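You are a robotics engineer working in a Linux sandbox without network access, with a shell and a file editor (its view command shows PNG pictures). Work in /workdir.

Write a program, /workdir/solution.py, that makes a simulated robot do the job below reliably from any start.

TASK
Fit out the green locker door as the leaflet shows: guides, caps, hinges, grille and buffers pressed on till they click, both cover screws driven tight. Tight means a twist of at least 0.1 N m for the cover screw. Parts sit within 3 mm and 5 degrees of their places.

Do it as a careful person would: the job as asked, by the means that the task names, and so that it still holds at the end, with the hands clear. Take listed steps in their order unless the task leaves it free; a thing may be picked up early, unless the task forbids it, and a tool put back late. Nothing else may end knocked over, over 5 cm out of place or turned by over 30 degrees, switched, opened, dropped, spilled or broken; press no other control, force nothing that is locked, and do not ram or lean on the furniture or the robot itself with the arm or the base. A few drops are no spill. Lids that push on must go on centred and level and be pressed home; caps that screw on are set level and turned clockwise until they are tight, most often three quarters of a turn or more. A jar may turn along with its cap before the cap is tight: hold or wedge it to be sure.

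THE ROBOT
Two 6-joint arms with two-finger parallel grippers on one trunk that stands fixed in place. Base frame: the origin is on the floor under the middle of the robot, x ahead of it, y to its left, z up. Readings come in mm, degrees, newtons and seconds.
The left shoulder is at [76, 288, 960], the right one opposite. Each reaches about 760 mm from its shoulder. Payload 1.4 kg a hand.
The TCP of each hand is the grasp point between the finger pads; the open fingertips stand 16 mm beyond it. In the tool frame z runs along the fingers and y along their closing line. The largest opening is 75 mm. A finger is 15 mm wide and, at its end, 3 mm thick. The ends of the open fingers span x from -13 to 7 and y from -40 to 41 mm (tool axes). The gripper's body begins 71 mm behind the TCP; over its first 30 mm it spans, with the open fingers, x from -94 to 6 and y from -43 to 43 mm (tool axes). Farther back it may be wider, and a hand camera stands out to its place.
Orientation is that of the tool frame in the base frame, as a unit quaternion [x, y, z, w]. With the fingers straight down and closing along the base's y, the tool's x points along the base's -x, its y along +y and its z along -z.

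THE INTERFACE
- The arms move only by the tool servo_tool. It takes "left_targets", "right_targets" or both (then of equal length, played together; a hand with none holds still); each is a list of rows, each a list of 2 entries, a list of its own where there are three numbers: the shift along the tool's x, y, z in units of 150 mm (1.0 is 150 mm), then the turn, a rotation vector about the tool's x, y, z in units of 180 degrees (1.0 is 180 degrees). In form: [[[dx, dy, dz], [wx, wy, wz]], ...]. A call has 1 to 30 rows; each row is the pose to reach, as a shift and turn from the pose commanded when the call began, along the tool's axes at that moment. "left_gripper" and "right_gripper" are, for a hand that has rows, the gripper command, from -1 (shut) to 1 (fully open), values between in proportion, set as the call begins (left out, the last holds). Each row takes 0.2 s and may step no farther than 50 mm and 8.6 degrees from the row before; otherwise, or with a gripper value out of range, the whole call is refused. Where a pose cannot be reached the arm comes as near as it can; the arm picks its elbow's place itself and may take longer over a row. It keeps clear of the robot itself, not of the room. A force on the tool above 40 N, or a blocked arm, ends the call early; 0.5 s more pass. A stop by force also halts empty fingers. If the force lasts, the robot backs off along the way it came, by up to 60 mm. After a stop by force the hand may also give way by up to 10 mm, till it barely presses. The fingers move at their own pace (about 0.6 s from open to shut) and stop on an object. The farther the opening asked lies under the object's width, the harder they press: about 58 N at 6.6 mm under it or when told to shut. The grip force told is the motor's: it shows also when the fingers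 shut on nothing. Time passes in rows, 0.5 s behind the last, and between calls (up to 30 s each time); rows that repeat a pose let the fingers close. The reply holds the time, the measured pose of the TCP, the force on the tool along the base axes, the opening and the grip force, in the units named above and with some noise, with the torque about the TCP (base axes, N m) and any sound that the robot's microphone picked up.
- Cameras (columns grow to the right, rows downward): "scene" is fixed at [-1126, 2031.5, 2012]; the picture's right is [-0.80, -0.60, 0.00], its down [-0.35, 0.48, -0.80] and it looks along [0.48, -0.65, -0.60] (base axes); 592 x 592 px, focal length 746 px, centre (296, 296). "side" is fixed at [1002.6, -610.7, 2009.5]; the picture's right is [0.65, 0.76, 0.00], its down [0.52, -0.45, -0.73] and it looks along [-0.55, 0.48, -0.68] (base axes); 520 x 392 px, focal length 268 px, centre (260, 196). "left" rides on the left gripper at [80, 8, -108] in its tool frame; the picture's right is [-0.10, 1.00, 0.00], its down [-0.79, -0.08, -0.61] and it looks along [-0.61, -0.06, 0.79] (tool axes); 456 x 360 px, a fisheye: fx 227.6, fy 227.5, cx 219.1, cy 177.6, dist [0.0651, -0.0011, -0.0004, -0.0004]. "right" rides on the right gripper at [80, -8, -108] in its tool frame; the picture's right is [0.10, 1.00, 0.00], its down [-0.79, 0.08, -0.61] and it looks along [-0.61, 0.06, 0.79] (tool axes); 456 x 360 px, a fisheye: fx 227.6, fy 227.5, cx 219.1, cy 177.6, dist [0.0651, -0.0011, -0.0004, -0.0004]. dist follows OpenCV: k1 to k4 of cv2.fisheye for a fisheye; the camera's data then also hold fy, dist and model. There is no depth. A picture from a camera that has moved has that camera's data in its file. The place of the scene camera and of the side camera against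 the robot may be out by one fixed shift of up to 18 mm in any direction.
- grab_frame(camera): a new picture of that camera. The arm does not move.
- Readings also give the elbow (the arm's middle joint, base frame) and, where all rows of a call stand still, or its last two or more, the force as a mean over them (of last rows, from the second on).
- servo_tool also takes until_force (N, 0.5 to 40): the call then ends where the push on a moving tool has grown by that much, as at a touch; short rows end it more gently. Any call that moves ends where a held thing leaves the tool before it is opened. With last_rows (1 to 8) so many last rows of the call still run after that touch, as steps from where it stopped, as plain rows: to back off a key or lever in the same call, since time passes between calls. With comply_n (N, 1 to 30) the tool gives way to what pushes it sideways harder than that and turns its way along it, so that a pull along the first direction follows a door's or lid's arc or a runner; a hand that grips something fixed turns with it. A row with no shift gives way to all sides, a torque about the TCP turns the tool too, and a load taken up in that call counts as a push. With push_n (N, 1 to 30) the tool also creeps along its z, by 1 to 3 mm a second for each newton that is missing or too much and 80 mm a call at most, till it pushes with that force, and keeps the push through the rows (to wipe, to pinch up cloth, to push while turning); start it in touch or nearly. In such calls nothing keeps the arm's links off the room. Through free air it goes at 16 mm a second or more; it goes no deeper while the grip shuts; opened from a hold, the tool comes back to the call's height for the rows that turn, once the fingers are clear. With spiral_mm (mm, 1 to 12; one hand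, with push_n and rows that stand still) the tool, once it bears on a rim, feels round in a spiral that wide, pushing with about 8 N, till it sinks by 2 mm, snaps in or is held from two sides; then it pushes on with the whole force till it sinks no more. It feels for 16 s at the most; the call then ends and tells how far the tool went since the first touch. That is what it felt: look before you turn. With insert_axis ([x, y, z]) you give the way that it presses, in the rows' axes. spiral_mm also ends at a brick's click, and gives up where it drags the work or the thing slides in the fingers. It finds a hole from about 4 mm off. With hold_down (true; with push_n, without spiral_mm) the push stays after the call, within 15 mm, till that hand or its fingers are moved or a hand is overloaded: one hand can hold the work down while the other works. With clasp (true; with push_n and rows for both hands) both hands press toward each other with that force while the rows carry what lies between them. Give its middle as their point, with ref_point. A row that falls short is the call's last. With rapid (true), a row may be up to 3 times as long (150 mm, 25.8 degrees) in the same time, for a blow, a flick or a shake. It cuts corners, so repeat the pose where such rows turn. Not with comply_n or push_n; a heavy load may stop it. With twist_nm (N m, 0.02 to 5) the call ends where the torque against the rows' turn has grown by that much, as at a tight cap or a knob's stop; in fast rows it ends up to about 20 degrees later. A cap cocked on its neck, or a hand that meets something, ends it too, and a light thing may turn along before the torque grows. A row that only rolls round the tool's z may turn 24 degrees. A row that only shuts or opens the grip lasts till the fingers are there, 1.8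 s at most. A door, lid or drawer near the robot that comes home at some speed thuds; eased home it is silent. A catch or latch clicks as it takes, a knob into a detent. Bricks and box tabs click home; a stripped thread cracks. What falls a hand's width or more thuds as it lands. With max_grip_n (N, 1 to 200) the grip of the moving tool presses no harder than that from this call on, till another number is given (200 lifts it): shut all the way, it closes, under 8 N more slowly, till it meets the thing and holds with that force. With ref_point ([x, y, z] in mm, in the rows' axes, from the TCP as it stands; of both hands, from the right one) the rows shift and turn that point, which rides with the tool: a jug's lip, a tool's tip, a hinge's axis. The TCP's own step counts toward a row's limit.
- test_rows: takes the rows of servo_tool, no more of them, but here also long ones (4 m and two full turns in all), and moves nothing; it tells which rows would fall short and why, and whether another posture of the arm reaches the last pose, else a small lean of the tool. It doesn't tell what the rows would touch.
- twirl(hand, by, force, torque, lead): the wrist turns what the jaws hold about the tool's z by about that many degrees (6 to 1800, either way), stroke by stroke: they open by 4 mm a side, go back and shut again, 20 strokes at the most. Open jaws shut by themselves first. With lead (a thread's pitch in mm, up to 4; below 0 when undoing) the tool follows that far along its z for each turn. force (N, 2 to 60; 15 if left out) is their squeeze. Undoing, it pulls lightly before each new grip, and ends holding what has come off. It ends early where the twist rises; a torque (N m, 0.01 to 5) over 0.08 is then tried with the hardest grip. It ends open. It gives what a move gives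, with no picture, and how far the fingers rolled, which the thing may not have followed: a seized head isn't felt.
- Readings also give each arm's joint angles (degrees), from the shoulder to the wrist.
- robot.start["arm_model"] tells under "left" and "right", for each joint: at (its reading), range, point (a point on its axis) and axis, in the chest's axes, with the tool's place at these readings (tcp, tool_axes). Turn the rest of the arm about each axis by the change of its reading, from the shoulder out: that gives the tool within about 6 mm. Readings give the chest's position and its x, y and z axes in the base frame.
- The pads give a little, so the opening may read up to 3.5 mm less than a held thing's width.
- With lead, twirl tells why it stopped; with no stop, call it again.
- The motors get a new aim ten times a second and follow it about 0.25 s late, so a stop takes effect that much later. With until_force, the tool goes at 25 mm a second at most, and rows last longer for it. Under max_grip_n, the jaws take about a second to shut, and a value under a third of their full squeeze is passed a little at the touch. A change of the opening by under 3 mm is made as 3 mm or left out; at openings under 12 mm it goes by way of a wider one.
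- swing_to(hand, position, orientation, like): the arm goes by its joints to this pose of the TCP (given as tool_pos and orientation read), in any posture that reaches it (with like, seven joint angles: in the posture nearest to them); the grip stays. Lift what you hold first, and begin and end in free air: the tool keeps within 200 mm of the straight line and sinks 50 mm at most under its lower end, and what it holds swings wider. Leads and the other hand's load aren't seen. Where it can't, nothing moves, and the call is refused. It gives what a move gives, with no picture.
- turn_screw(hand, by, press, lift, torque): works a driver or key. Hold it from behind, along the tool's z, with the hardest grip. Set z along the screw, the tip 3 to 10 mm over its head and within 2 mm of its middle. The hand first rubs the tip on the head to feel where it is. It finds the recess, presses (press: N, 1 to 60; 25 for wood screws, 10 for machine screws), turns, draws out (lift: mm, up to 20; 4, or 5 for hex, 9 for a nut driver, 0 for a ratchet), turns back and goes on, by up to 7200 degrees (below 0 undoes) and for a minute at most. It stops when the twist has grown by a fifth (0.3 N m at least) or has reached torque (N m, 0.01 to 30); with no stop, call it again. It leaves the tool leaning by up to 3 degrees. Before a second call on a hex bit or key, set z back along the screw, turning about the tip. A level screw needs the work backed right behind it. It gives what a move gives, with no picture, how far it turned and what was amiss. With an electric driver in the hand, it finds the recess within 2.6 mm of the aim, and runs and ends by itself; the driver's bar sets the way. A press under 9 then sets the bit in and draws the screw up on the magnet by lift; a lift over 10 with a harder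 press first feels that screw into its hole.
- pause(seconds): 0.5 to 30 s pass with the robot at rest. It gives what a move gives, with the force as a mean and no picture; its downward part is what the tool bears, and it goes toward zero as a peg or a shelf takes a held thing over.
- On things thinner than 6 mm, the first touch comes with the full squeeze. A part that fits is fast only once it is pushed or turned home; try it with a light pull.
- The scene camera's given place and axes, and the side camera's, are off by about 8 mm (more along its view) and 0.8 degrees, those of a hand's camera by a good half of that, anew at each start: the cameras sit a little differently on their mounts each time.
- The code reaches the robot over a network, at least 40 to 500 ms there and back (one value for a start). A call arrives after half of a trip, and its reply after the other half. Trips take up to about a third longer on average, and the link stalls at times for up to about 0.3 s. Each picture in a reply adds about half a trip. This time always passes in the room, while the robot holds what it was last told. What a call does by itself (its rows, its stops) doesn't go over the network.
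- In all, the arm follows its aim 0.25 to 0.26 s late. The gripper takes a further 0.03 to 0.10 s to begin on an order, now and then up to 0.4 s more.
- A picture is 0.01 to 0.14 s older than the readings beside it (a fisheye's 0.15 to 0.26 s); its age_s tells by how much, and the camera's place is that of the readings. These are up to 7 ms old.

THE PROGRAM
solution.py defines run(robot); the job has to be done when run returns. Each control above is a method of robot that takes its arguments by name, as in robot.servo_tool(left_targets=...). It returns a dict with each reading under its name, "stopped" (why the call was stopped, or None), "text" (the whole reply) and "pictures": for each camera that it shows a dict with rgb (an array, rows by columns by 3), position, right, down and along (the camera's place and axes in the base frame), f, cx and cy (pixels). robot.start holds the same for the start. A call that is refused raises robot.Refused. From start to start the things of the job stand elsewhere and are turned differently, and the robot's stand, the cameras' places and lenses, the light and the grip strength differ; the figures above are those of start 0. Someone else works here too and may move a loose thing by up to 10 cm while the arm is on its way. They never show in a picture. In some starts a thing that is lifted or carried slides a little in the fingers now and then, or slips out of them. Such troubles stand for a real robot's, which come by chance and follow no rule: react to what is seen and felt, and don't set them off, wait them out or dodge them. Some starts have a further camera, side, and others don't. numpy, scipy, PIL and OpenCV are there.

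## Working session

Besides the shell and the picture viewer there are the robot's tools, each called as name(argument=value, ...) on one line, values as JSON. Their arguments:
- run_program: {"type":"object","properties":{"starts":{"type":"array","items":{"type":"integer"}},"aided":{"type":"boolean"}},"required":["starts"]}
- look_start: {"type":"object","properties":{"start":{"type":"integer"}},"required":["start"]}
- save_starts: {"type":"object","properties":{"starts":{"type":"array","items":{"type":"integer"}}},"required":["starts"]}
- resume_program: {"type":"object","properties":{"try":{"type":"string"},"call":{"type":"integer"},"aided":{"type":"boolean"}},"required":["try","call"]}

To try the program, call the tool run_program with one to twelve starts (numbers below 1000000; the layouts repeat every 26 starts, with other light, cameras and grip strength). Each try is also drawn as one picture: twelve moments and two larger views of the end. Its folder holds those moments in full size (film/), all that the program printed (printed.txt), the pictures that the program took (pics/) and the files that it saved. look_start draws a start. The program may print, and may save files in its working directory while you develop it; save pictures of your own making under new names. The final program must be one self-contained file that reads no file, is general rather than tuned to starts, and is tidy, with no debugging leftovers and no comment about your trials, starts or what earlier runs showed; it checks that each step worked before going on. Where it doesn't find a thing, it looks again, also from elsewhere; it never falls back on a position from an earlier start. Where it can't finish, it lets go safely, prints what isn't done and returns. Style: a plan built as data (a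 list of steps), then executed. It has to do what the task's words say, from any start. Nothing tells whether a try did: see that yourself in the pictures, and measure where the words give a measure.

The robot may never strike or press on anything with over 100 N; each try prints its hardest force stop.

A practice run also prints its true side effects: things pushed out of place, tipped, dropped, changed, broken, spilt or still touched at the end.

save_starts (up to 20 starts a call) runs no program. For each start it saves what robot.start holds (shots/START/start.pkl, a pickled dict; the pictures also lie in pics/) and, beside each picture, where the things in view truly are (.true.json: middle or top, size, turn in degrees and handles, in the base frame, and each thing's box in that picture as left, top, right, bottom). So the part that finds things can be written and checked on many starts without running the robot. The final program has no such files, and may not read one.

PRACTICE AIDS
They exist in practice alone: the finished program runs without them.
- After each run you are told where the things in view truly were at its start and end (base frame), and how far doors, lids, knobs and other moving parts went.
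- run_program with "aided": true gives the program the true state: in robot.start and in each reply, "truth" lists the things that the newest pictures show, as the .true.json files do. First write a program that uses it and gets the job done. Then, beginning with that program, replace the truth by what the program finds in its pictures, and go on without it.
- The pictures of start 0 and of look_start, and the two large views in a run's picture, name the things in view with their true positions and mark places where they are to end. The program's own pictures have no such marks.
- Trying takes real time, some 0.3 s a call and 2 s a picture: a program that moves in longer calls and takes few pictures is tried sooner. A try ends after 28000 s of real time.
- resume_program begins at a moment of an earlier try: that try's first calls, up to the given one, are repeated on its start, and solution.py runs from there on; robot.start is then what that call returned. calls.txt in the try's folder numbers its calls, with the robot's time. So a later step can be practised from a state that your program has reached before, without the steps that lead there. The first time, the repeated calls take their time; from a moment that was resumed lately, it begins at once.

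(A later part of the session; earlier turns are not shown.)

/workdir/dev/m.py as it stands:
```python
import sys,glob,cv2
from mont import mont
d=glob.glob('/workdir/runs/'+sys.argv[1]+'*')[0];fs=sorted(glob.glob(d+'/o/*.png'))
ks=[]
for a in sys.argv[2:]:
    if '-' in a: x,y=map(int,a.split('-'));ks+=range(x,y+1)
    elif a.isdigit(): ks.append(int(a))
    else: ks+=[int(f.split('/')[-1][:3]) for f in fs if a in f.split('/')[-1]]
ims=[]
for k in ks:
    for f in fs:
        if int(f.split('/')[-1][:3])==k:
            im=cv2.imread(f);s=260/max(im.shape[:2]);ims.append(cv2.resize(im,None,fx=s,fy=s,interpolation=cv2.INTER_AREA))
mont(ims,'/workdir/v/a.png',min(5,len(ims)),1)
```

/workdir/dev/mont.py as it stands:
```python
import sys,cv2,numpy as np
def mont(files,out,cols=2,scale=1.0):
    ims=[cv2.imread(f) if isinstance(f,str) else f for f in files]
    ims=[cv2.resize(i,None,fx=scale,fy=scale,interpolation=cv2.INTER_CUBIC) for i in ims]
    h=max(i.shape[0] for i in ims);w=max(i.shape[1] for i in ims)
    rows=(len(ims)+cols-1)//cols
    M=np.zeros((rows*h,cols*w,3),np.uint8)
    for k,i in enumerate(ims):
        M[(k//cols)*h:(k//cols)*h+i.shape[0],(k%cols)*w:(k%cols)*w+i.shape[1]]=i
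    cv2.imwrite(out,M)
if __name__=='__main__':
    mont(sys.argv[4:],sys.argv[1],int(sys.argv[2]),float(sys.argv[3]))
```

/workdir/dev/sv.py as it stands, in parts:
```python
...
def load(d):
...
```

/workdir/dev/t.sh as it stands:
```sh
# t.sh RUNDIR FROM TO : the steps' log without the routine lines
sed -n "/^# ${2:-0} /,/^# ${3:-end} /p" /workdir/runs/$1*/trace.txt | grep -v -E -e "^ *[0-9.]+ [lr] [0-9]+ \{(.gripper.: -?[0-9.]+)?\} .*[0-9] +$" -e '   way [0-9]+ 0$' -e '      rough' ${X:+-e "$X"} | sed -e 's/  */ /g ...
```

View /workdir/v/b.png

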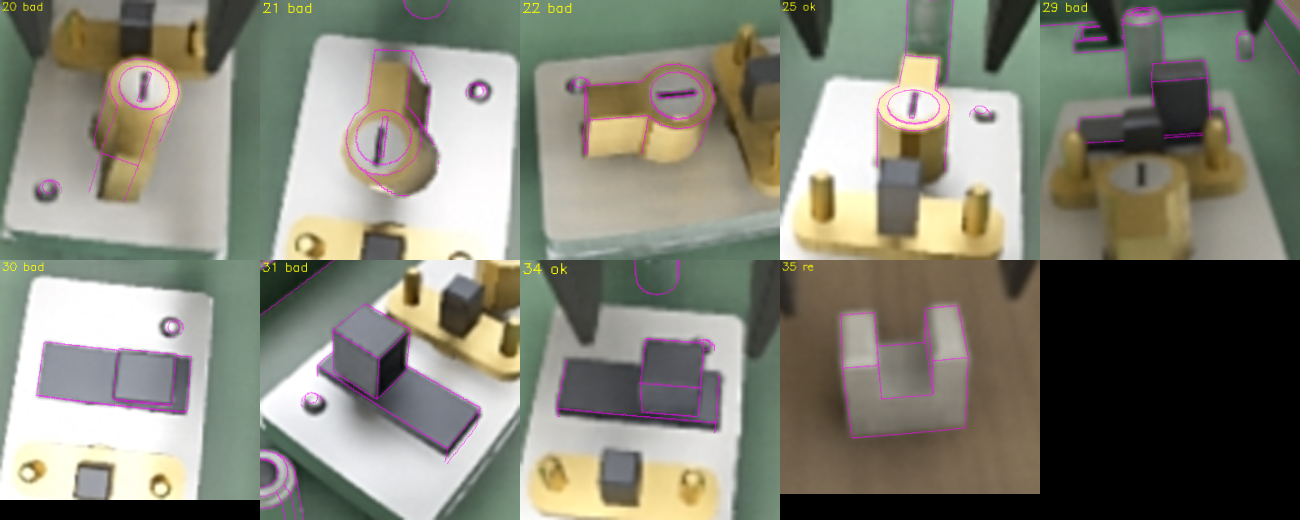

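View /workdir/v/a.png

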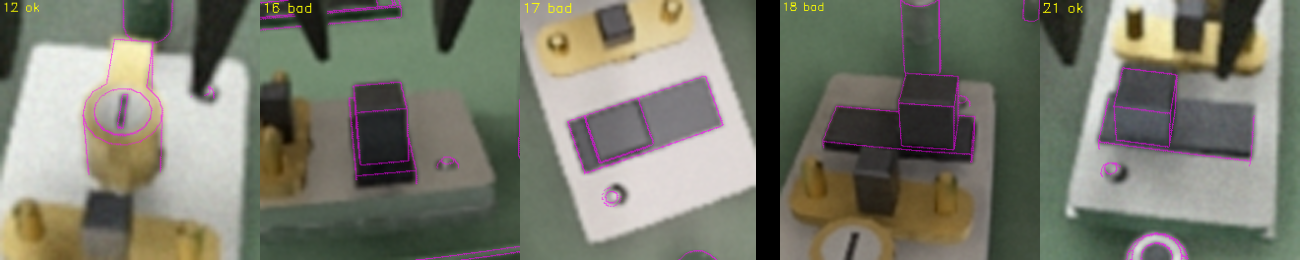

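```bash
cd /workdir; ls start0/pics shots | head -20; cat shots/0/pics/000_scene.true.json | python -c "
import json,sys
d=json.load(sys.stdin)
print(type(d), list(d)[:5] if isinstance(d,dict) else len(d))
for t in (d if isinstance(d,list) else d.get('things',d)): print(str(t)[:260])
" | head -30; cat > solution.py <<'EOF'
def run(robot):
    robot.grab_frame(camera="scene")
EOF
```

```text
shots:
0
1
10
11
12
13
14
15
16
17
18
19
2
20
21
22
23
24
25
<class 'dict'> ['time_s', 'things']
{'name': 'lock case', 'centre': [354.0, 146.0, 757.0], 'size': [100.0, 50.0, 10.0], 'yaw': -13.0, 'tilt': 0, 'foot_top_z': [752.0, 762.0], 'box': [269, 170, 298, 187]}
{'name': 'latch follower', 'centre': [545.0, 84.0, 766.0], 'size': [15.0, 42.0, 28.0], 'yaw': -88.0, 'tilt': 0, 'foot_top_z': [752.0, 780.0], 'box': [248, 151, 258, 159]}
{'name': 'profile barrel', 'centre': [482.0, 75.0, 765.0], 'size': [26.0, 15.0, 26.0], 'yaw': -8.0, 'tilt': 0, 'foot_top_z': [752.0, 778.0], 'box': [264, 155, 271, 163]}
{'name': 'dead bolt', 'centre': [560.0, 127.0, 764.0], 'size': [14.0, 38.0, 24.0], 'yaw': -110.0, 'tilt': 0, 'foot_top_z': [752.0, 776.0], 'box': [238, 156, 247, 164]}
{'name': 'flat latch rod', 'centre': [540.0, 225.0, 766.0], 'size': [185.0, 14.0, 4.0], 'yaw': 0.0, 'tilt': 0, 'foot_top_z': [764.0, 768.0], 'box': [210, 162, 249, 178]}
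{'name': 'flat latch rod', 'centre': [540.0, 275.0, 766.0], 'size': [185.0, 14.0, 4.0], 'yaw': 0.0, 'tilt': 0, 'foot_top_z': [764.0, 768.0], 'box': [200, 167, 240, 183]}
{'name': 'green lock cover', 'centre': [349.0, -482.0, 762.0], 'size': [153.0, 56.0, 33.0], 'yaw': -90.0, 'tilt': 13, 'foot_top_z': [740.0, 784.0], 'box': [361, 107, 393, 132]}
{'name': 'door stiffener', 'centre': [373.0, -120.0, 760.0], 'size': [308.0, 40.0, 16.0], 'yaw': -90.0, 'tilt': 0, 'foot_top_z': [752.0, 768.0], 'box': [293, 135, 348, 168]}
{'name': 'rod guide', 'centre': [493.0, 329.0, 748.0], 'size': [16.0, 26.0, 26.0], 'yaw': 72.0, 'tilt': 90, 'foot_top_z': [740.0, 756.0], 'box': [215, 185, 225, 193]}
{'name': 'push cap', 'centre': [730.0, -86.0, 748.0], 'size': [16.0, 16.0, 19.0], 'yaw': 99.0, 'tilt': 89, 'foot_top_z': [737.0, 759.0]}
{'name': 'door buffer', 'centre': [691.0, -327.0, 751.0], 'size': [14.0, 14.0, 22.0], 'yaw': -7.0, 'tilt': 0, 'foot_top_z': [740.0, 762.0]}
{'name': 'clip-on hinge', 'centre': [334.0, -360.0, 765.0], 'size': [58.0, 31.0, 26.0], 'yaw': -80.0, 'tilt': 0, 'foot_top_z': [752.0, 778.0], 'box': [358, 123, 370, 135]}
{'name': 'cover screw', 'centre': [390.0, -314.0, 756.0], 'size': [11.0, 11.0, 18.0], 'yaw': -70.0, 'tilt': 78, 'foot_top_z': [748.0, 765.0]}
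{'name': 'rod guide', 'centre': [435.0, 121.0, 760.0], 'size': [16.0, 26.0, 26.0], 'yaw': 31.0, 'tilt': 90, 'foot_top_z': [752.0, 768.0], 'box': [266, 165, 274, 172]}
{'name': 'door buffer', 'centre': [609.0, -318.0, 759.0], 'size': [14.0, 14.0, 22.0], 'yaw': 138.0, 'tilt': 90, 'foot_top_z': [751.0, 767.0]}
{'name': 'clip-on hinge', 'centre': [487.0, -459.0, 765.0], 'size': [58.0, 31.0, 26.0], 'yaw': 134.0, 'tilt': 0, 'foot_top_z': [752.0, 778.0], 'box': [341, 107, 351, 118]}
```

resume_program(try="027_start4", call=375)

```text
start 4: the program ran to its end; ended at 673 s after 1 calls; force stops 0; side effects: ld guide1 is still touched; picture: runs/028_start4/film.png
truly, at the start (base frame, mm): lock case middle [367.0, 172.0, 757.0], turned -54.0 degrees; latch follower middle [322.0, 84.0, 755.0], turned -127.0 degrees; profile barrel middle [468.0, 145.0, 765.0], turned 95.0 degrees; dead bolt middle [576.0, 138.0, 764.0], turned -5.0 degrees; flat latch rod middle [540.0, 225.0, 766.0], turned 0.0 degrees; flat latch rod middle [540.0, 275.0, 766.0], turned 0.0 degrees; green lock cover middle [440.0, -455.0, 768.0], turned 0.0 degrees; door stiffener middle [373.0, -120.0, 760.0], turned -90.0 degrees; rod guide middle [588.0, 324.0, 753.0], turned 84.0 degrees; push cap middle [665.0, -334.0, 761.0], turned 134.0 degrees; door buffer middle [675.0, -379.0, 759.0], turned -24.0 degrees; clip-on hinge middle [453.0, -365.0, 765.0], turned -90.0 degrees; cover screw middle [321.0, -382.0, 744.0], turned 156.0 degrees; rod guide middle [540.0, 165.0, 765.0], turned -90.0 degrees; push cap middle [600.0, -340.0, 761.0], turned 97.0 degrees; door buffer middle [604.0, -427.0, 759.0], turned 164.0 degrees
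truly, at the end (base frame, mm): lock case middle [480.0, -120.0, 760.0], turned -90.0 degrees; latch follower middle [480.0, -120.0, 769.0], turned 91.0 degrees; profile barrel middle [480.0, -93.0, 768.0], turned -90.0 degrees; dead bolt middle [480.0, -145.0, 771.0], turned -90.0 degrees; flat latch rod middle [540.0, 225.0, 766.0], turned 0.0 degrees; flat latch rod middle [541.0, 275.0, 766.0], turned 0.0 degrees; green lock cover middle [440.0, -455.0, 768.0], turned 0.0 degrees; door stiffener middle [373.0, -120.0, 760.0], turned -90.0 degrees; rod guide middle [588.0, 324.0, 753.0], turned 86.0 degrees; push cap middle [665.0, -334.0, 761.0], turned 134.0 degrees; door buffer middle [675.0, -380.0, 759.0], turned -73.0 degrees; clip-on hinge middle [453.0, -365.0, 765.0], turned -90.0 degrees; cover screw middle [321.0, -382.0, 744.0], turned 156.0 degrees; rod guide middle [466.0, 14.0, 782.0], turned -90.0 degrees; push cap middle [600.0, -340.0, 761.0], turned 97.0 degrees; door buffer middle [603.0, -428.0, 759.0], turned -165.0 degrees
```

```bash
cd /workdir; X='look|^    [a-z ]* \[|\{1.0|\{5.0' W=150 sh dev/t.sh 027_start9 7 9 | head -90; cd dev; python m.py 027_start9 35-54
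```

```text
# 7 fit latch rod call 379 real 599 cpu 183
 fetch 0.9 [4.1 344.3 14.3] l p3 pad1 pitch0 sl0
 recheck True 239/1.69/2.06 [-0.3 0.3 -0. 0. 0. 0.1] 236/1.62/1.94 p35
 eased [-0.4 -0.3 -0.4 -0.1 -0. -0.2] 
 deliver 0 [-70. 0. 16.8]
 inhand False 145/0.95/1.54 [-0.5 0.2 3. -1.6 0. -0.4] 151/0.95/1.67 [-0.7 -2.4 4.4 -1.3 -0. -0.4] p36
 host [0.3 0.6 0. -0. 0. 0.6]
 eased [0.5 0. 0.1 -1.3 0.3 0.2] 
 804.7 l 10 {5.0} [-69.3 99.4 30.5] F [-1.5 1.6 8.8] g9.2 
 height [0.6 -0.7 5.6 -1.4 0.3 0.1]
 807.0 l 8 {9.0} [-69.4 99.3 30.4] F [-0.8 1.7 9.9] g9.2 
 height [0.5 -0.8 5.5 -1.4 0.2 0.1]
 808.6 l 4 {1.0} [-69.5 99.2 30.7] F [-1.6 1.4 1.1] g9.2 
 height [0.4 -0.9 5.8 -1.4 0.2 0. ]
 height [0.9 -0.8 6.9 -1.6 0.3 0.2]
 inhand False 148/0.98/1.58 [-0.1 -0. 7.9 -4.4 0.3 -0. ] 156/0.97/1.66 [-0.3 -2.4 10.2 -4.4 0.4 0. ] p37
 host [0.3 0.6 0. 0. 0. -0. ]
 eased [0.5 -0.3 0.3 -3. 0.3 -0.1] 
 819.3 l 10 {5.0} [-69. 99. 30.2] F [-2.3 1.1 7.8] g9.2 
 height [0.6 -0.9 8.4 -3. 0.3 -0.1]
 821.7 l 8 {9.0} [-69. 99.1 29.9] F [-1.9 2.6 10.7] g9.2 
 height [0.6 -0.8 8.1 -3. 0.3 -0.1]
 823.2 l 4 {1.0} [-69. 99.1 30.2] F [1.8 -0.3 2. ] g9.2 
 height [0.6 -0.9 8.4 -3. 0.2 -0.1]
 height [0.3 -1.4 9.6 -3.1 0.3 -0.1]
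 inhand False 142/0.97/1.52 [-0.1 0.2 5. -2.7 0.3 -0.1] 147/0.95/1.61 [-0.3 -0.6 7.1 -3. 0.3 -0.1] p38
 MISHAP the latch rod sits badly in the fingers
 deliver None None
 any place 1.6
 inhand False 233/1.75/2.19 [0.1 0.6 -0.3 -0.2 -0. 0.1] 239/1.72/2.18 [1.5 5. -0.3 -1.4 -1.5 0.4] p39
 845.0 l 7 {2.0} [-131.7 289.1 22.2] F [-2.1 0.3 3.3] g9.2 
 fetch 1.5 [-127.7 304.4 2.1] l p3 pad3 pitch0 sl-2
 recheck True 237/1.77/2.15 [-0.5 0.7 0. -0. 0. 0.7] 196/1.65/1.55 p40
 eased [-0. -0.5 0.4 0.2 0.3 -0.4] 
 866.9 l 4 {1.5} [-133.6 287.8 17.8] F [-1.1 0.2 5.1] g26.0 
 deliver 0 [-70. 0. 16.8]
 inhand False 149/1.30/1.70 [-0.9 1.5 1.1 -0.8 0.3 -0.2] 150/1.31/1.74 [-1. 0.9 0.2 -1.2 0. -0.1] p41
 host [0.3 0.6 0. 0. 0. -0. ]
 eased [0.5 0.1 0.1 -0.7 0.3 0.2] 
 889.4 l 10 {5.0} [-68.5 99.4 44.9] F [-3.1 1.3 6.5] g9.0 
 height [0.7 -0.1 11.3 -0.7 0.3 0.1]
 890.9 l 4 {1.0} [-68.5 99.3 44.9] F [-3.3 1.4 2. ] g9.0 
 height [0.7 -0.1 11.4 -0.7 0.3 0.1]
 height [0.3 0.3 11.5 -0.8 0.5 0.1]
 inhand False 143/1.28/1.49 [0.4 0.4 0.8 -0.6 -0.3 0.2] 142/1.32/1.58 [0.6 -1. 8.5 -4.4 0.3 0.3] p42
 host [0.3 0.6 0. 0. 0. -0. ]
 eased [0.2 -0.4 0.3 -0.5 -0.3 -0. ] 
 902.4 l 10 {5.0} [-68.9 97.7 43.2] F [-1.6 0.9 4.9] g9.0 
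 height [0.4 -0.5 9.6 -0.5 -0.3 -0. ]
 903.9 l 4 {1.0} [-68.9 97.7 43.1] F [-3.4 2.9 3.3] g9.0 
 height [0.3 -0.4 9.5 -0.5 -0.3 -0. ]
 height [0. -0.6 10. -0.5 -0.3 -0.1]
 inhand False 139/1.23/1.56 [0.9 -0.2 6.7 -4.1 -0.3 0.4] 143/1.29/1.70 [0.7 -2.2 5. -4.3 0.2 0.4] p43
 host [0.3 0.6 0. 0. 0. -0. ]
 eased [-0.1 -0.5 -0.4 -3.1 0.2 -0. ] 
 915.2 l 10 {5.0} [-69.4 96.9 38.9] F [-2.6 2.6 7.2] g9.0 
 height [-0.1 0.1 10.8 -2.9 0.3 -0. ]
 917.5 l 8 {9.0} [-69. 97. 37.1] F [1.3 -0.7 11.2] g9.0 
 height [0.2 0.1 8.8 -2.8 0.3 -0.1]
 934.5 l 10 {8.0, spiral_mm: 4} [-66.8 101.4 33.8] F [-8. 4.8 9.6] g9.0 the left tool went since the first touch: [0.6, 3.6, -3.1]
 height [2. 6.4 -5.1 3.6 1.2 -0.1]
 936.0 l 4 {1.0} [-66.6 101.3 35. ] F [1.5 -4.6 4.3] g9.0 
 height [2.2 6.3 -4.1 3.6 1.3 -0.1]
 inspect True False 166/1.32/1.50 [0.2 1.2 -0.1 0.4 0. -0.5] 175/1.33/1.68 [0.7 1.7 3.1 3. 1.7 -0.7] p44
# 8 fit latch rod call 480 real 744 cpu 192
 fetch 0.5 [9.8 394.1 14.7] l p3 pad1 pitch34 sl0
 recheck True 213/1.70/1.95 [-0.1 0.5 -0.1 -0. -0. 0.1] 211/1.69/1.97 p45
 eased [0.6 -0.2 -0.8 0.3 -0.1 -0. ] 
 deliver 0 [-40. 0. 16.8]
 inhand False 166/1.09/0.98 [0.4 1.6 0.2 0.5 -0.1 -0.4] 168/1.11/1.02 [0.4 1.9 0.2 0.5 0.4 -0.4] p46
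 host [0. 0.8 0. -0. -0. -0.1]
 eased [1.4 -1.5 -0. -0.3 -0.5 0. ] 
 981.8 l 10 {5.0} [-38.6 -98.6 36.4] F [0.6 0. 5.9] g9.0 
 height [1.3 -1.9 9.1 -0.5 -0.4 -0.1]
 983.3 l 4 {1.0} [-38.6 -98.7 36.4] F [-4.3 4.3 3.3] g9.0 
 height [1.3 -2. 9.2 -0.5 -0.4 -0.1]
 height [1.8 -1.9 10.1 -0.6 -0.6 0. ]
 inhand False 163/0.93/1.17 [0.1 0.2 1.4 0.8 0.6 0. ] 169/0.98/1.35 [-0. 3.9 1.2 0.6 1.1 0. ] p47
 host [0. 0.6 0. -0. -0. -0.5]
 eased [0.6 -0.3 -1.7 1.6 1.2 -0.3] 
 994.8 l 10 {5.0} [-39.2 -98. 28.4] F [-1.5 2.1 7.7] g9.0 
 height [1. -0.2 4.6 1.4 1. -0.2]
 997.1 l 8 {9.0} [-38.8 -98.2 27.9] F [-2.7 1.8 10.9] g9.0 
 height [1.3 -0.4 4. 1.4 1. -0.2]
 998.6 l 4 {1.0} [-38.8 -98.3 28. ] F [-0.8 1.1 3.7] g9.0 
 height [1.4 -0.5 4.1 1.3 0.9 -0.2]
 inspect False False -26/-0.40/-0.04 [0.3 0.2 -0.4 -0. 0. 0.3] -12/-0.18/-0.03 [1.9 4. -1.7 0.3 0.9 1.3] p48
 inspect False False -25/-0.21/-0.02 [0.3 0.5 -0.4 -0. 0. 0.2] -3/-0.06/0.03 [1.7 -0.3 -0.7 2.3 0.7 0.8] p49
 inspect False False -11/-0.22/0.11 [0.4 0.8 0.1 -0.1 0.1 0.3] 198/0.31/0.63 [1.7 2.2 3.3 5.2 2.3 0.1] p50
```

View /workdir/v/a.png

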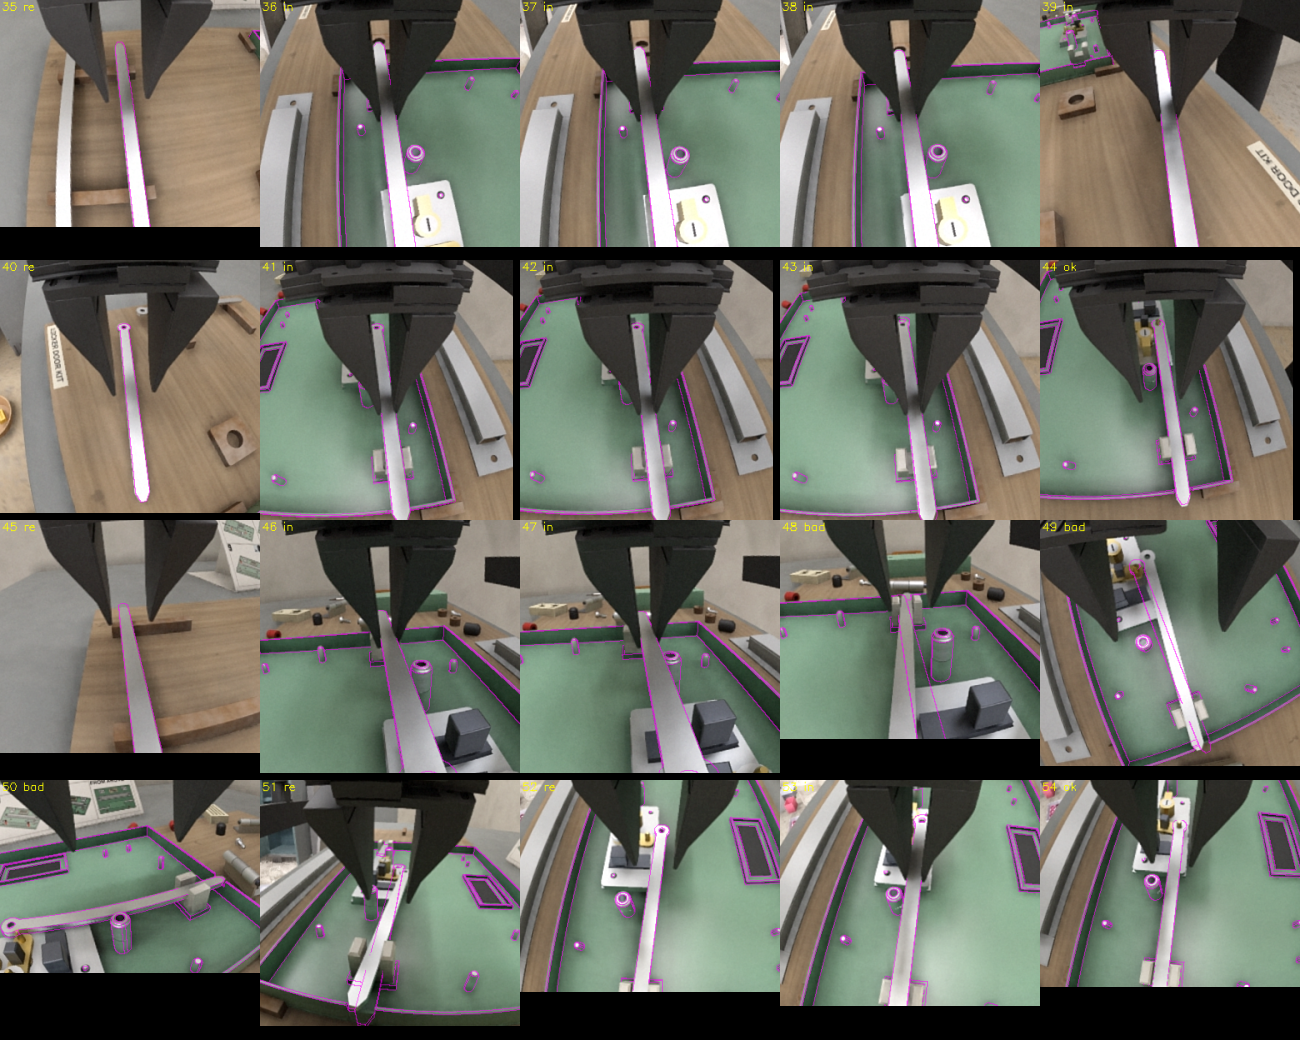

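```bash
cd /workdir; for s in 4 7 8; do X='look|^    [a-z ]* \[|\{1.0|\{5.0|\{9.0|host|eased' W=130 sh dev/t.sh 027_start$s 7 9 | grep -v height; done; for s in 4 7 8 9; do grep -B2 -A3 'not lie as' runs/027_start$s/trace.txt | grep -E 'recheck|pic' | cut -c1-120 | tr '\n' ' ' | sed 's/  */ /g; s/recheck/\n&/g'; done
```

```text
# 7 fit latch rod call 475 real 696 cpu 164
 fetch 4.4 [3.7 344. 14.6] l p1 pad3 pitch0 sl0
 recheck True 168/1.69/1.76 [-0.1 0.4 0. -0. 0. -0.1] 158/1.57/1.75 p46
 deliver None [-184.9 168.2 -0. ]
 inhand True 111/1.62/1.10 [0.3 0.8 1.3 -1.1 0.3 -0.2] 143/1.70/1.76 [-0.7 -1. 3.3 -0.8 -0.5 -0.2] p47
 MISHAP the latch rod sits badly in the fingers
 deliver None None
 any place 1.8
 inhand False 153/1.71/1.98 [-0.2 -0.4 0.5 -0.5 0.4 -0. ] 157/1.71/2.06 [-0.3 -0.5 0.8 -0.4 0.5 -0. ] p48
 911.9 l 7 {2.0} [-158.7 212.6 24. ] F [-1.7 0.3 3.6] g9.1 
 fetch 1.9 [-143.1 239.3 1.8] r p2 pad4 pitch20 sl0
 recheck True 216/1.80/2.14 [0.4 1.8 0.1 -0. 0. 0.2] 214/1.77/2.20 p49
 933.8 r 4 {1.5} [-142.2 242.4 17.4] F [5.2 6.1 5.7] g26.2 
 deliver 0 [-70. -0. 16.8]
 inhand False 73/0.73/0.50 [0.3 0.3 1.9 -1.1 0.2 0.2] 83/0.76/0.65 [0.3 -2.6 2.8 -1. -0.5 0.1] p50
 951.6 r 10 {5.0} [-69.4 83.1 39.1] F [0.4 -0.1 8.2] g8.9 
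 953.8 r 8 {9.0} [-69.5 83.3 38.6] F [1.9 -0.2 11.5] g8.9 
 955.2 r 4 {1.0} [-69.3 83.1 39.1] F [-1.7 -1. 2.9] g8.9 
 inhand True 84/0.81/0.61 [-0.2 0. 3.5 -2.2 -0.4 -0.2] 109/0.85/1.00 [0.3 -2.6 7. -4.4 0.3 0.2] p51
 964.5 r 10 {5.0} [-71. 86.8 36.2] F [-1.1 -1.6 7. ] g8.9 
 966.8 r 8 {9.0} [-71. 87. 33.8] F [-3.8 -3.2 11.8] g8.9 
 968.3 r 4 {1.0} [-70.5 87.2 34.1] F [-4.9 -3.5 2.2] g8.9 
 inspect True False 112/0.82/1.26 [-0. 0.4 0.3 0.2 0. -0.3] 121/0.82/1.39 [0.2 -1.7 3. -0.5 0.4 -0.2] p52
# 8 fit latch rod call 540 real 763 cpu 170
 fetch 2.5 [3.3 393.9 14.3] l p1 pad4 pitch55 sl0
 recheck True 98/1.41/1.45 [-2.1 0.6 -0.2 -0. -0. 0. ] 91/1.49/1.62 p53
 deliver 0 [-40. 0. 16.8]
 inhand False 11/0.77/0.50 [-0.1 0. -0.6 -0.8 -0.1 0.3] 11/0.77/0.49 [-0.3 0.8 -0.7 0.5 0.1 0.9] p54
1009.5 l 10 {5.0} [-41.3 -44.5 30. ] F [-8.8 10.9 9.9] g8.9 
1010.9 l 4 {1.0} [-41.3 -44.6 30. ] F [-2.3 3.1 2.6] g8.9 
 inspect True False 29/0.33/0.88 [-0. -0. 0.3 0.2 -0.1 -0.4] 14/0.09/0.49 [-0.2 -1.1 0.7 -1.7 0.7 -0.7] p55
# 9 fit lock cover call 567 real 793 cpu 172

# 7 fit latch rod call 343 real 577 cpu 167
 fetch 0.5 [4. 344.4 14.5] l p3 pad1 pitch9 sl0
 recheck True 206/1.73/1.92 [-0.8 0. -0.1 0. 0. -0. ] 205/1.68/1.93 p30
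 deliver 0 [-70. -0. 16.8]
 inhand False 106/0.92/1.01 [-0.7 0.1 2.3 -1.2 0.2 -0.4] 108/0.90/1.08 [-0.8 -3.1 3.4 -0.9 0.8 -0.3] p31
 720.0 l 10 {5.0} [-70.4 98.7 27. ] F [-2.4 1.1 7.6] g9.1 
 721.5 l 4 {1.0} [-70.7 98.8 27. ] F [4.6 -1.9 2.9] g9.1 
 inspect True False 110/0.95/1.02 [0.1 -0.2 -0.1 0.2 -0. 0.1] 114/0.96/1.07 [-0.1 -4.7 1.9 1. -0.2 0.2] p32
# 8 fit latch rod call 368 real 605 cpu 169
 fetch 0.5 [3.2 393.9 14.7] l p3 pad1 pitch34 sl0
 recheck True 176/1.71/1.70 [0. 0.8 -0.1 -0. -0. 0.1] 173/1.68/1.67 p33
 deliver 0 [-40. 0. 16.8]
 inhand False 132/0.95/0.98 [0.6 1.5 -0.6 -0.1 -1.2 -0.3] 140/0.97/1.10 [0.5 2.4 -0.4 -0.1 1.9 -0.2] p34
 758.8 l 10 {5.0} [-40.4 -97.9 34.7] F [-0.1 0.3 6.5] g9.0 
 761.2 l 8 {9.0} [-41.1 -102.7 26.2] F [-1.2 3.8 12.1] g9.0 
 762.9 l 4 {1.0} [-40.7 -103.2 27.3] F [8.9 -4.3 4.9] g9.0 
 inspect True False 129/1.11/1.31 [0.7 -0.3 0.4 -0.3 0. 0. ] 136/1.07/1.47 [1.1 1.5 3. 0.4 0.5 -0. ] p35
# 9 fit lock cover call 391 real 636 cpu 171

# 7 fit latch rod call 373 real 599 cpu 140
 fetch 3.8 [3.2 344.3 14.1] l p2 pad3 pitch5 sl0
 recheck False -62/-1.46/0.16 [0. -0.4 -0. 0. -0. -0.4] -55/-1.40/0.22 p33
 MISHAP the latch rod does not lie as it did
found latch rod [16. 334. 10.] 917/1.57/2.04 True
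 fetch 3.9 [16.5 333.8 10.2] l p2 pad3 pitch5 sl-1
 recheck True 202/1.74/1.76 [0.9 -0.1 0.1 -0. 0. -0.1] p34
 deliver None [-127.7 221.2 -0. ]
 inhand True 180/1.67/1.71 [0.1 2.9 1.6 -0.7 -0.4 -0.1] 232/1.75/2.49 [-0. 0.9 4.5 -1. -0.5 -0.1] p35
 919.5 l 7 {2.0} [-126.5 306.6 19.5] F [-1. 1.2 5.5] g8.8 
 fetch 1.4 [-126.5 302.7 1.9] l p3 pad3 pitch0 sl0
 recheck True 224/1.81/2.38 [-0.7 -1. 0. 0. 0. -0. ] p36
 946.2 l 4 {1.5} [-126.9 319.9 16.8] F [3.3 -2.3 6.2] g25.8 
 deliver 0 [-70. 0. 16.8]
 inhand False 111/1.31/1.65 [-0.3 -0.8 -1.3 0.9 0.5 -0.1] 117/1.33/1.71 [-0. 0.2 9.1 -2.4 -0.2 -0.1] p37
 968.1 l 10 {5.0} [-68.8 103.3 33.4] F [6.1 -6.1 10. ] g8.8 
 969.9 l 4 {1.0} [-68.4 103.1 33.8] F [-11. 8.3 2.4] g8.8 
 inspect True False 142/1.35/1.53 [0.7 0.3 -0. 0.5 0.1 0.3] 162/1.37/1.83 [0.8 1.9 3.5 2.1 0.3 0.3] p38
# 8 fit latch rod call 429 real 664 cpu 148
 fetch 1.4 [2.7 394. 14.2] l p1 pad3 pitch40 sl0
 recheck True 103/1.30/1.44 [-2.6 0.6 -0.3 0. -0. 0.1] 84/1.33/1.19 p39
 deliver 0 [-40. 0. 16.8]
 inhand False 40/0.98/0.99 [0. -0.7 0.5 -0.2 0.2 -0.2] 39/0.96/0.98 [0.1 -0. 0.8 -0.2 -0.1 -0.2] p40
1017.8 l 10 {5.0} [-37.1 -45.9 41.3] F [6.2 -2.4 8.3] g8.8 
1019.6 l 4 {1.0} [-36.5 -46.7 42.2] F [7.1 -4.4 4.6] g8.8 
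 inhand False 34/0.79/1.03 [-0. 0. 0.7 0.6 0.1 0.1] 36/0.78/1.05 [0. 0.8 0.9 0.7 0. 0.1] p41
1030.6 l 10 {5.0} [-38.6 -45.7 29.8] F [-8.5 7.4 7.8] g8.8 
1032.5 l 4 {1.0} [-38.6 -45.7 30. ] F [-12.7 9.8 2.7] g8.8 
 inspect False False 51/0.48/1.04 [0.8 -0.3 0.4 0.1 0. -0.1] 70/0.68/1.41 [0.9 -0.6 2.1 0.2 0. -0.1] p42
 inspect True False 236/1.10/1.60 [0.8 -0.8 0.7 0.3 0. -0.1] 253/1.16/1.71 [0.8 -2.8 0.7 0.4 0.5 -0.1] p43
# 9 fit lock cover call 468 real 715 cpu 151
 
recheck False 6/0.00/0.42 [-2.9 -2.5 0.1 0. -0. 0.8] 20/0.42/0.73 pic 40 call 408  
recheck False 29/0.82/1.38 [-0.2 -0.1 -0. 0. -0. -0. ] 32/0.76/1.29 pic 1 call 75 
recheck False 38/0.88/1.84 [ 1.5 -2.4 0.1 -0. 0. -0. ] 46/0.72/2.05 pic 115 call 1443  
recheck False -62/-1.46/0.16 [ 0. -0.4 -0. 0. -0. -0.4] -55/-1.40/0.22 pic 33 call 376  
recheck False -8/-1.03/0.40 [-0.1 -1.4 -0. -0. -0. -0.9] -12/-0.87/0.18 pic 31 call 340 
recheck False 3/0.20/-0.10 [ 1.8 -0.9 -1.3 -0.5 0.2 -1.3] 11/0.29/-0.04 pic 51 call 534 
recheck False 5/-0.30/0.56 [-0.8 -1. 0. 0. -0.1 -0.6] 7/-0.14/0.65 pic 65 call 671 
recheck False -67/-1.95/0.21 [-0.2 -0.6 -0. -0. 0. 1.3] -114/-1.95/0.11 -117/-1.95/0.15 -81/-1.95/0.10 pic 79 call 1052 
```

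resume_program(try="027_start9", call=571)

```text
start 9: the program ran to its end; ended at 1107 s after 1 calls; force stops 0; side effects: none; picture: runs/029_start9/film.png
truly, at the start (base frame, mm): lock case middle [345.0, 225.0, 757.0], turned -90.0 degrees; latch follower middle [420.0, 205.0, 766.0], turned -90.0 degrees; profile barrel middle [490.0, 205.0, 765.0], turned -90.0 degrees; dead bolt middle [652.0, 257.0, 747.0], turned -4.0 degrees; flat latch rod middle [490.0, 325.0, 766.0], turned 0.0 degrees; flat latch rod middle [490.0, 375.0, 766.0], turned 0.0 degrees; green lock cover middle [390.0, -355.0, 768.0], turned 0.0 degrees; door stiffener middle [323.0, -20.0, 760.0], turned -90.0 degrees; rod guide middle [578.0, 420.0, 754.0], turned 113.0 degrees; door buffer middle [600.0, -245.0, 759.0], turned 110.0 degrees; clip-on hinge middle [443.0, -230.0, 765.0], turned -15.0 degrees; cover screw middle [315.0, -285.0, 756.0], turned 149.0 degrees; rod guide middle [469.0, 287.0, 760.0], turned -122.0 degrees; push cap middle [547.0, -301.0, 761.0], turned -173.0 degrees; door buffer middle [621.0, -177.0, 759.0], turned 29.0 degrees; clip-on hinge middle [529.0, -358.0, 765.0], turned 62.0 degrees
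truly, at the end (base frame, mm): lock case middle [430.0, -21.0, 760.0], turned -89.0 degrees; latch follower middle [431.0, -21.0, 769.0], turned -99.0 degrees; profile barrel middle [431.0, 7.0, 768.0], turned -90.0 degrees; dead bolt middle [430.0, -46.0, 771.0], turned -89.0 degrees; flat latch rod middle [416.0, 67.0, 771.0], turned 90.0 degrees; flat latch rod middle [446.0, -109.0, 771.0], turned -90.0 degrees; green lock cover middle [390.0, -355.0, 768.0], turned 0.0 degrees; door stiffener middle [323.0, -20.0, 760.0], turned -90.0 degrees; rod guide middle [445.0, -156.0, 768.0], turned 89.0 degrees; push cap middle [333.0, -198.0, 760.0], turned -145.0 degrees; door buffer middle [601.0, -244.0, 759.0], turned 64.0 degrees; clip-on hinge middle [443.0, -230.0, 765.0], turned -15.0 degrees; cover screw middle [315.0, -284.0, 756.0], turned 101.0 degrees; rod guide middle [416.0, 114.0, 768.0], turned 90.0 degrees; push cap middle [547.0, -301.0, 761.0], turned -173.0 degrees; door buffer middle [622.0, -176.0, 759.0], turned 50.0 degrees
```

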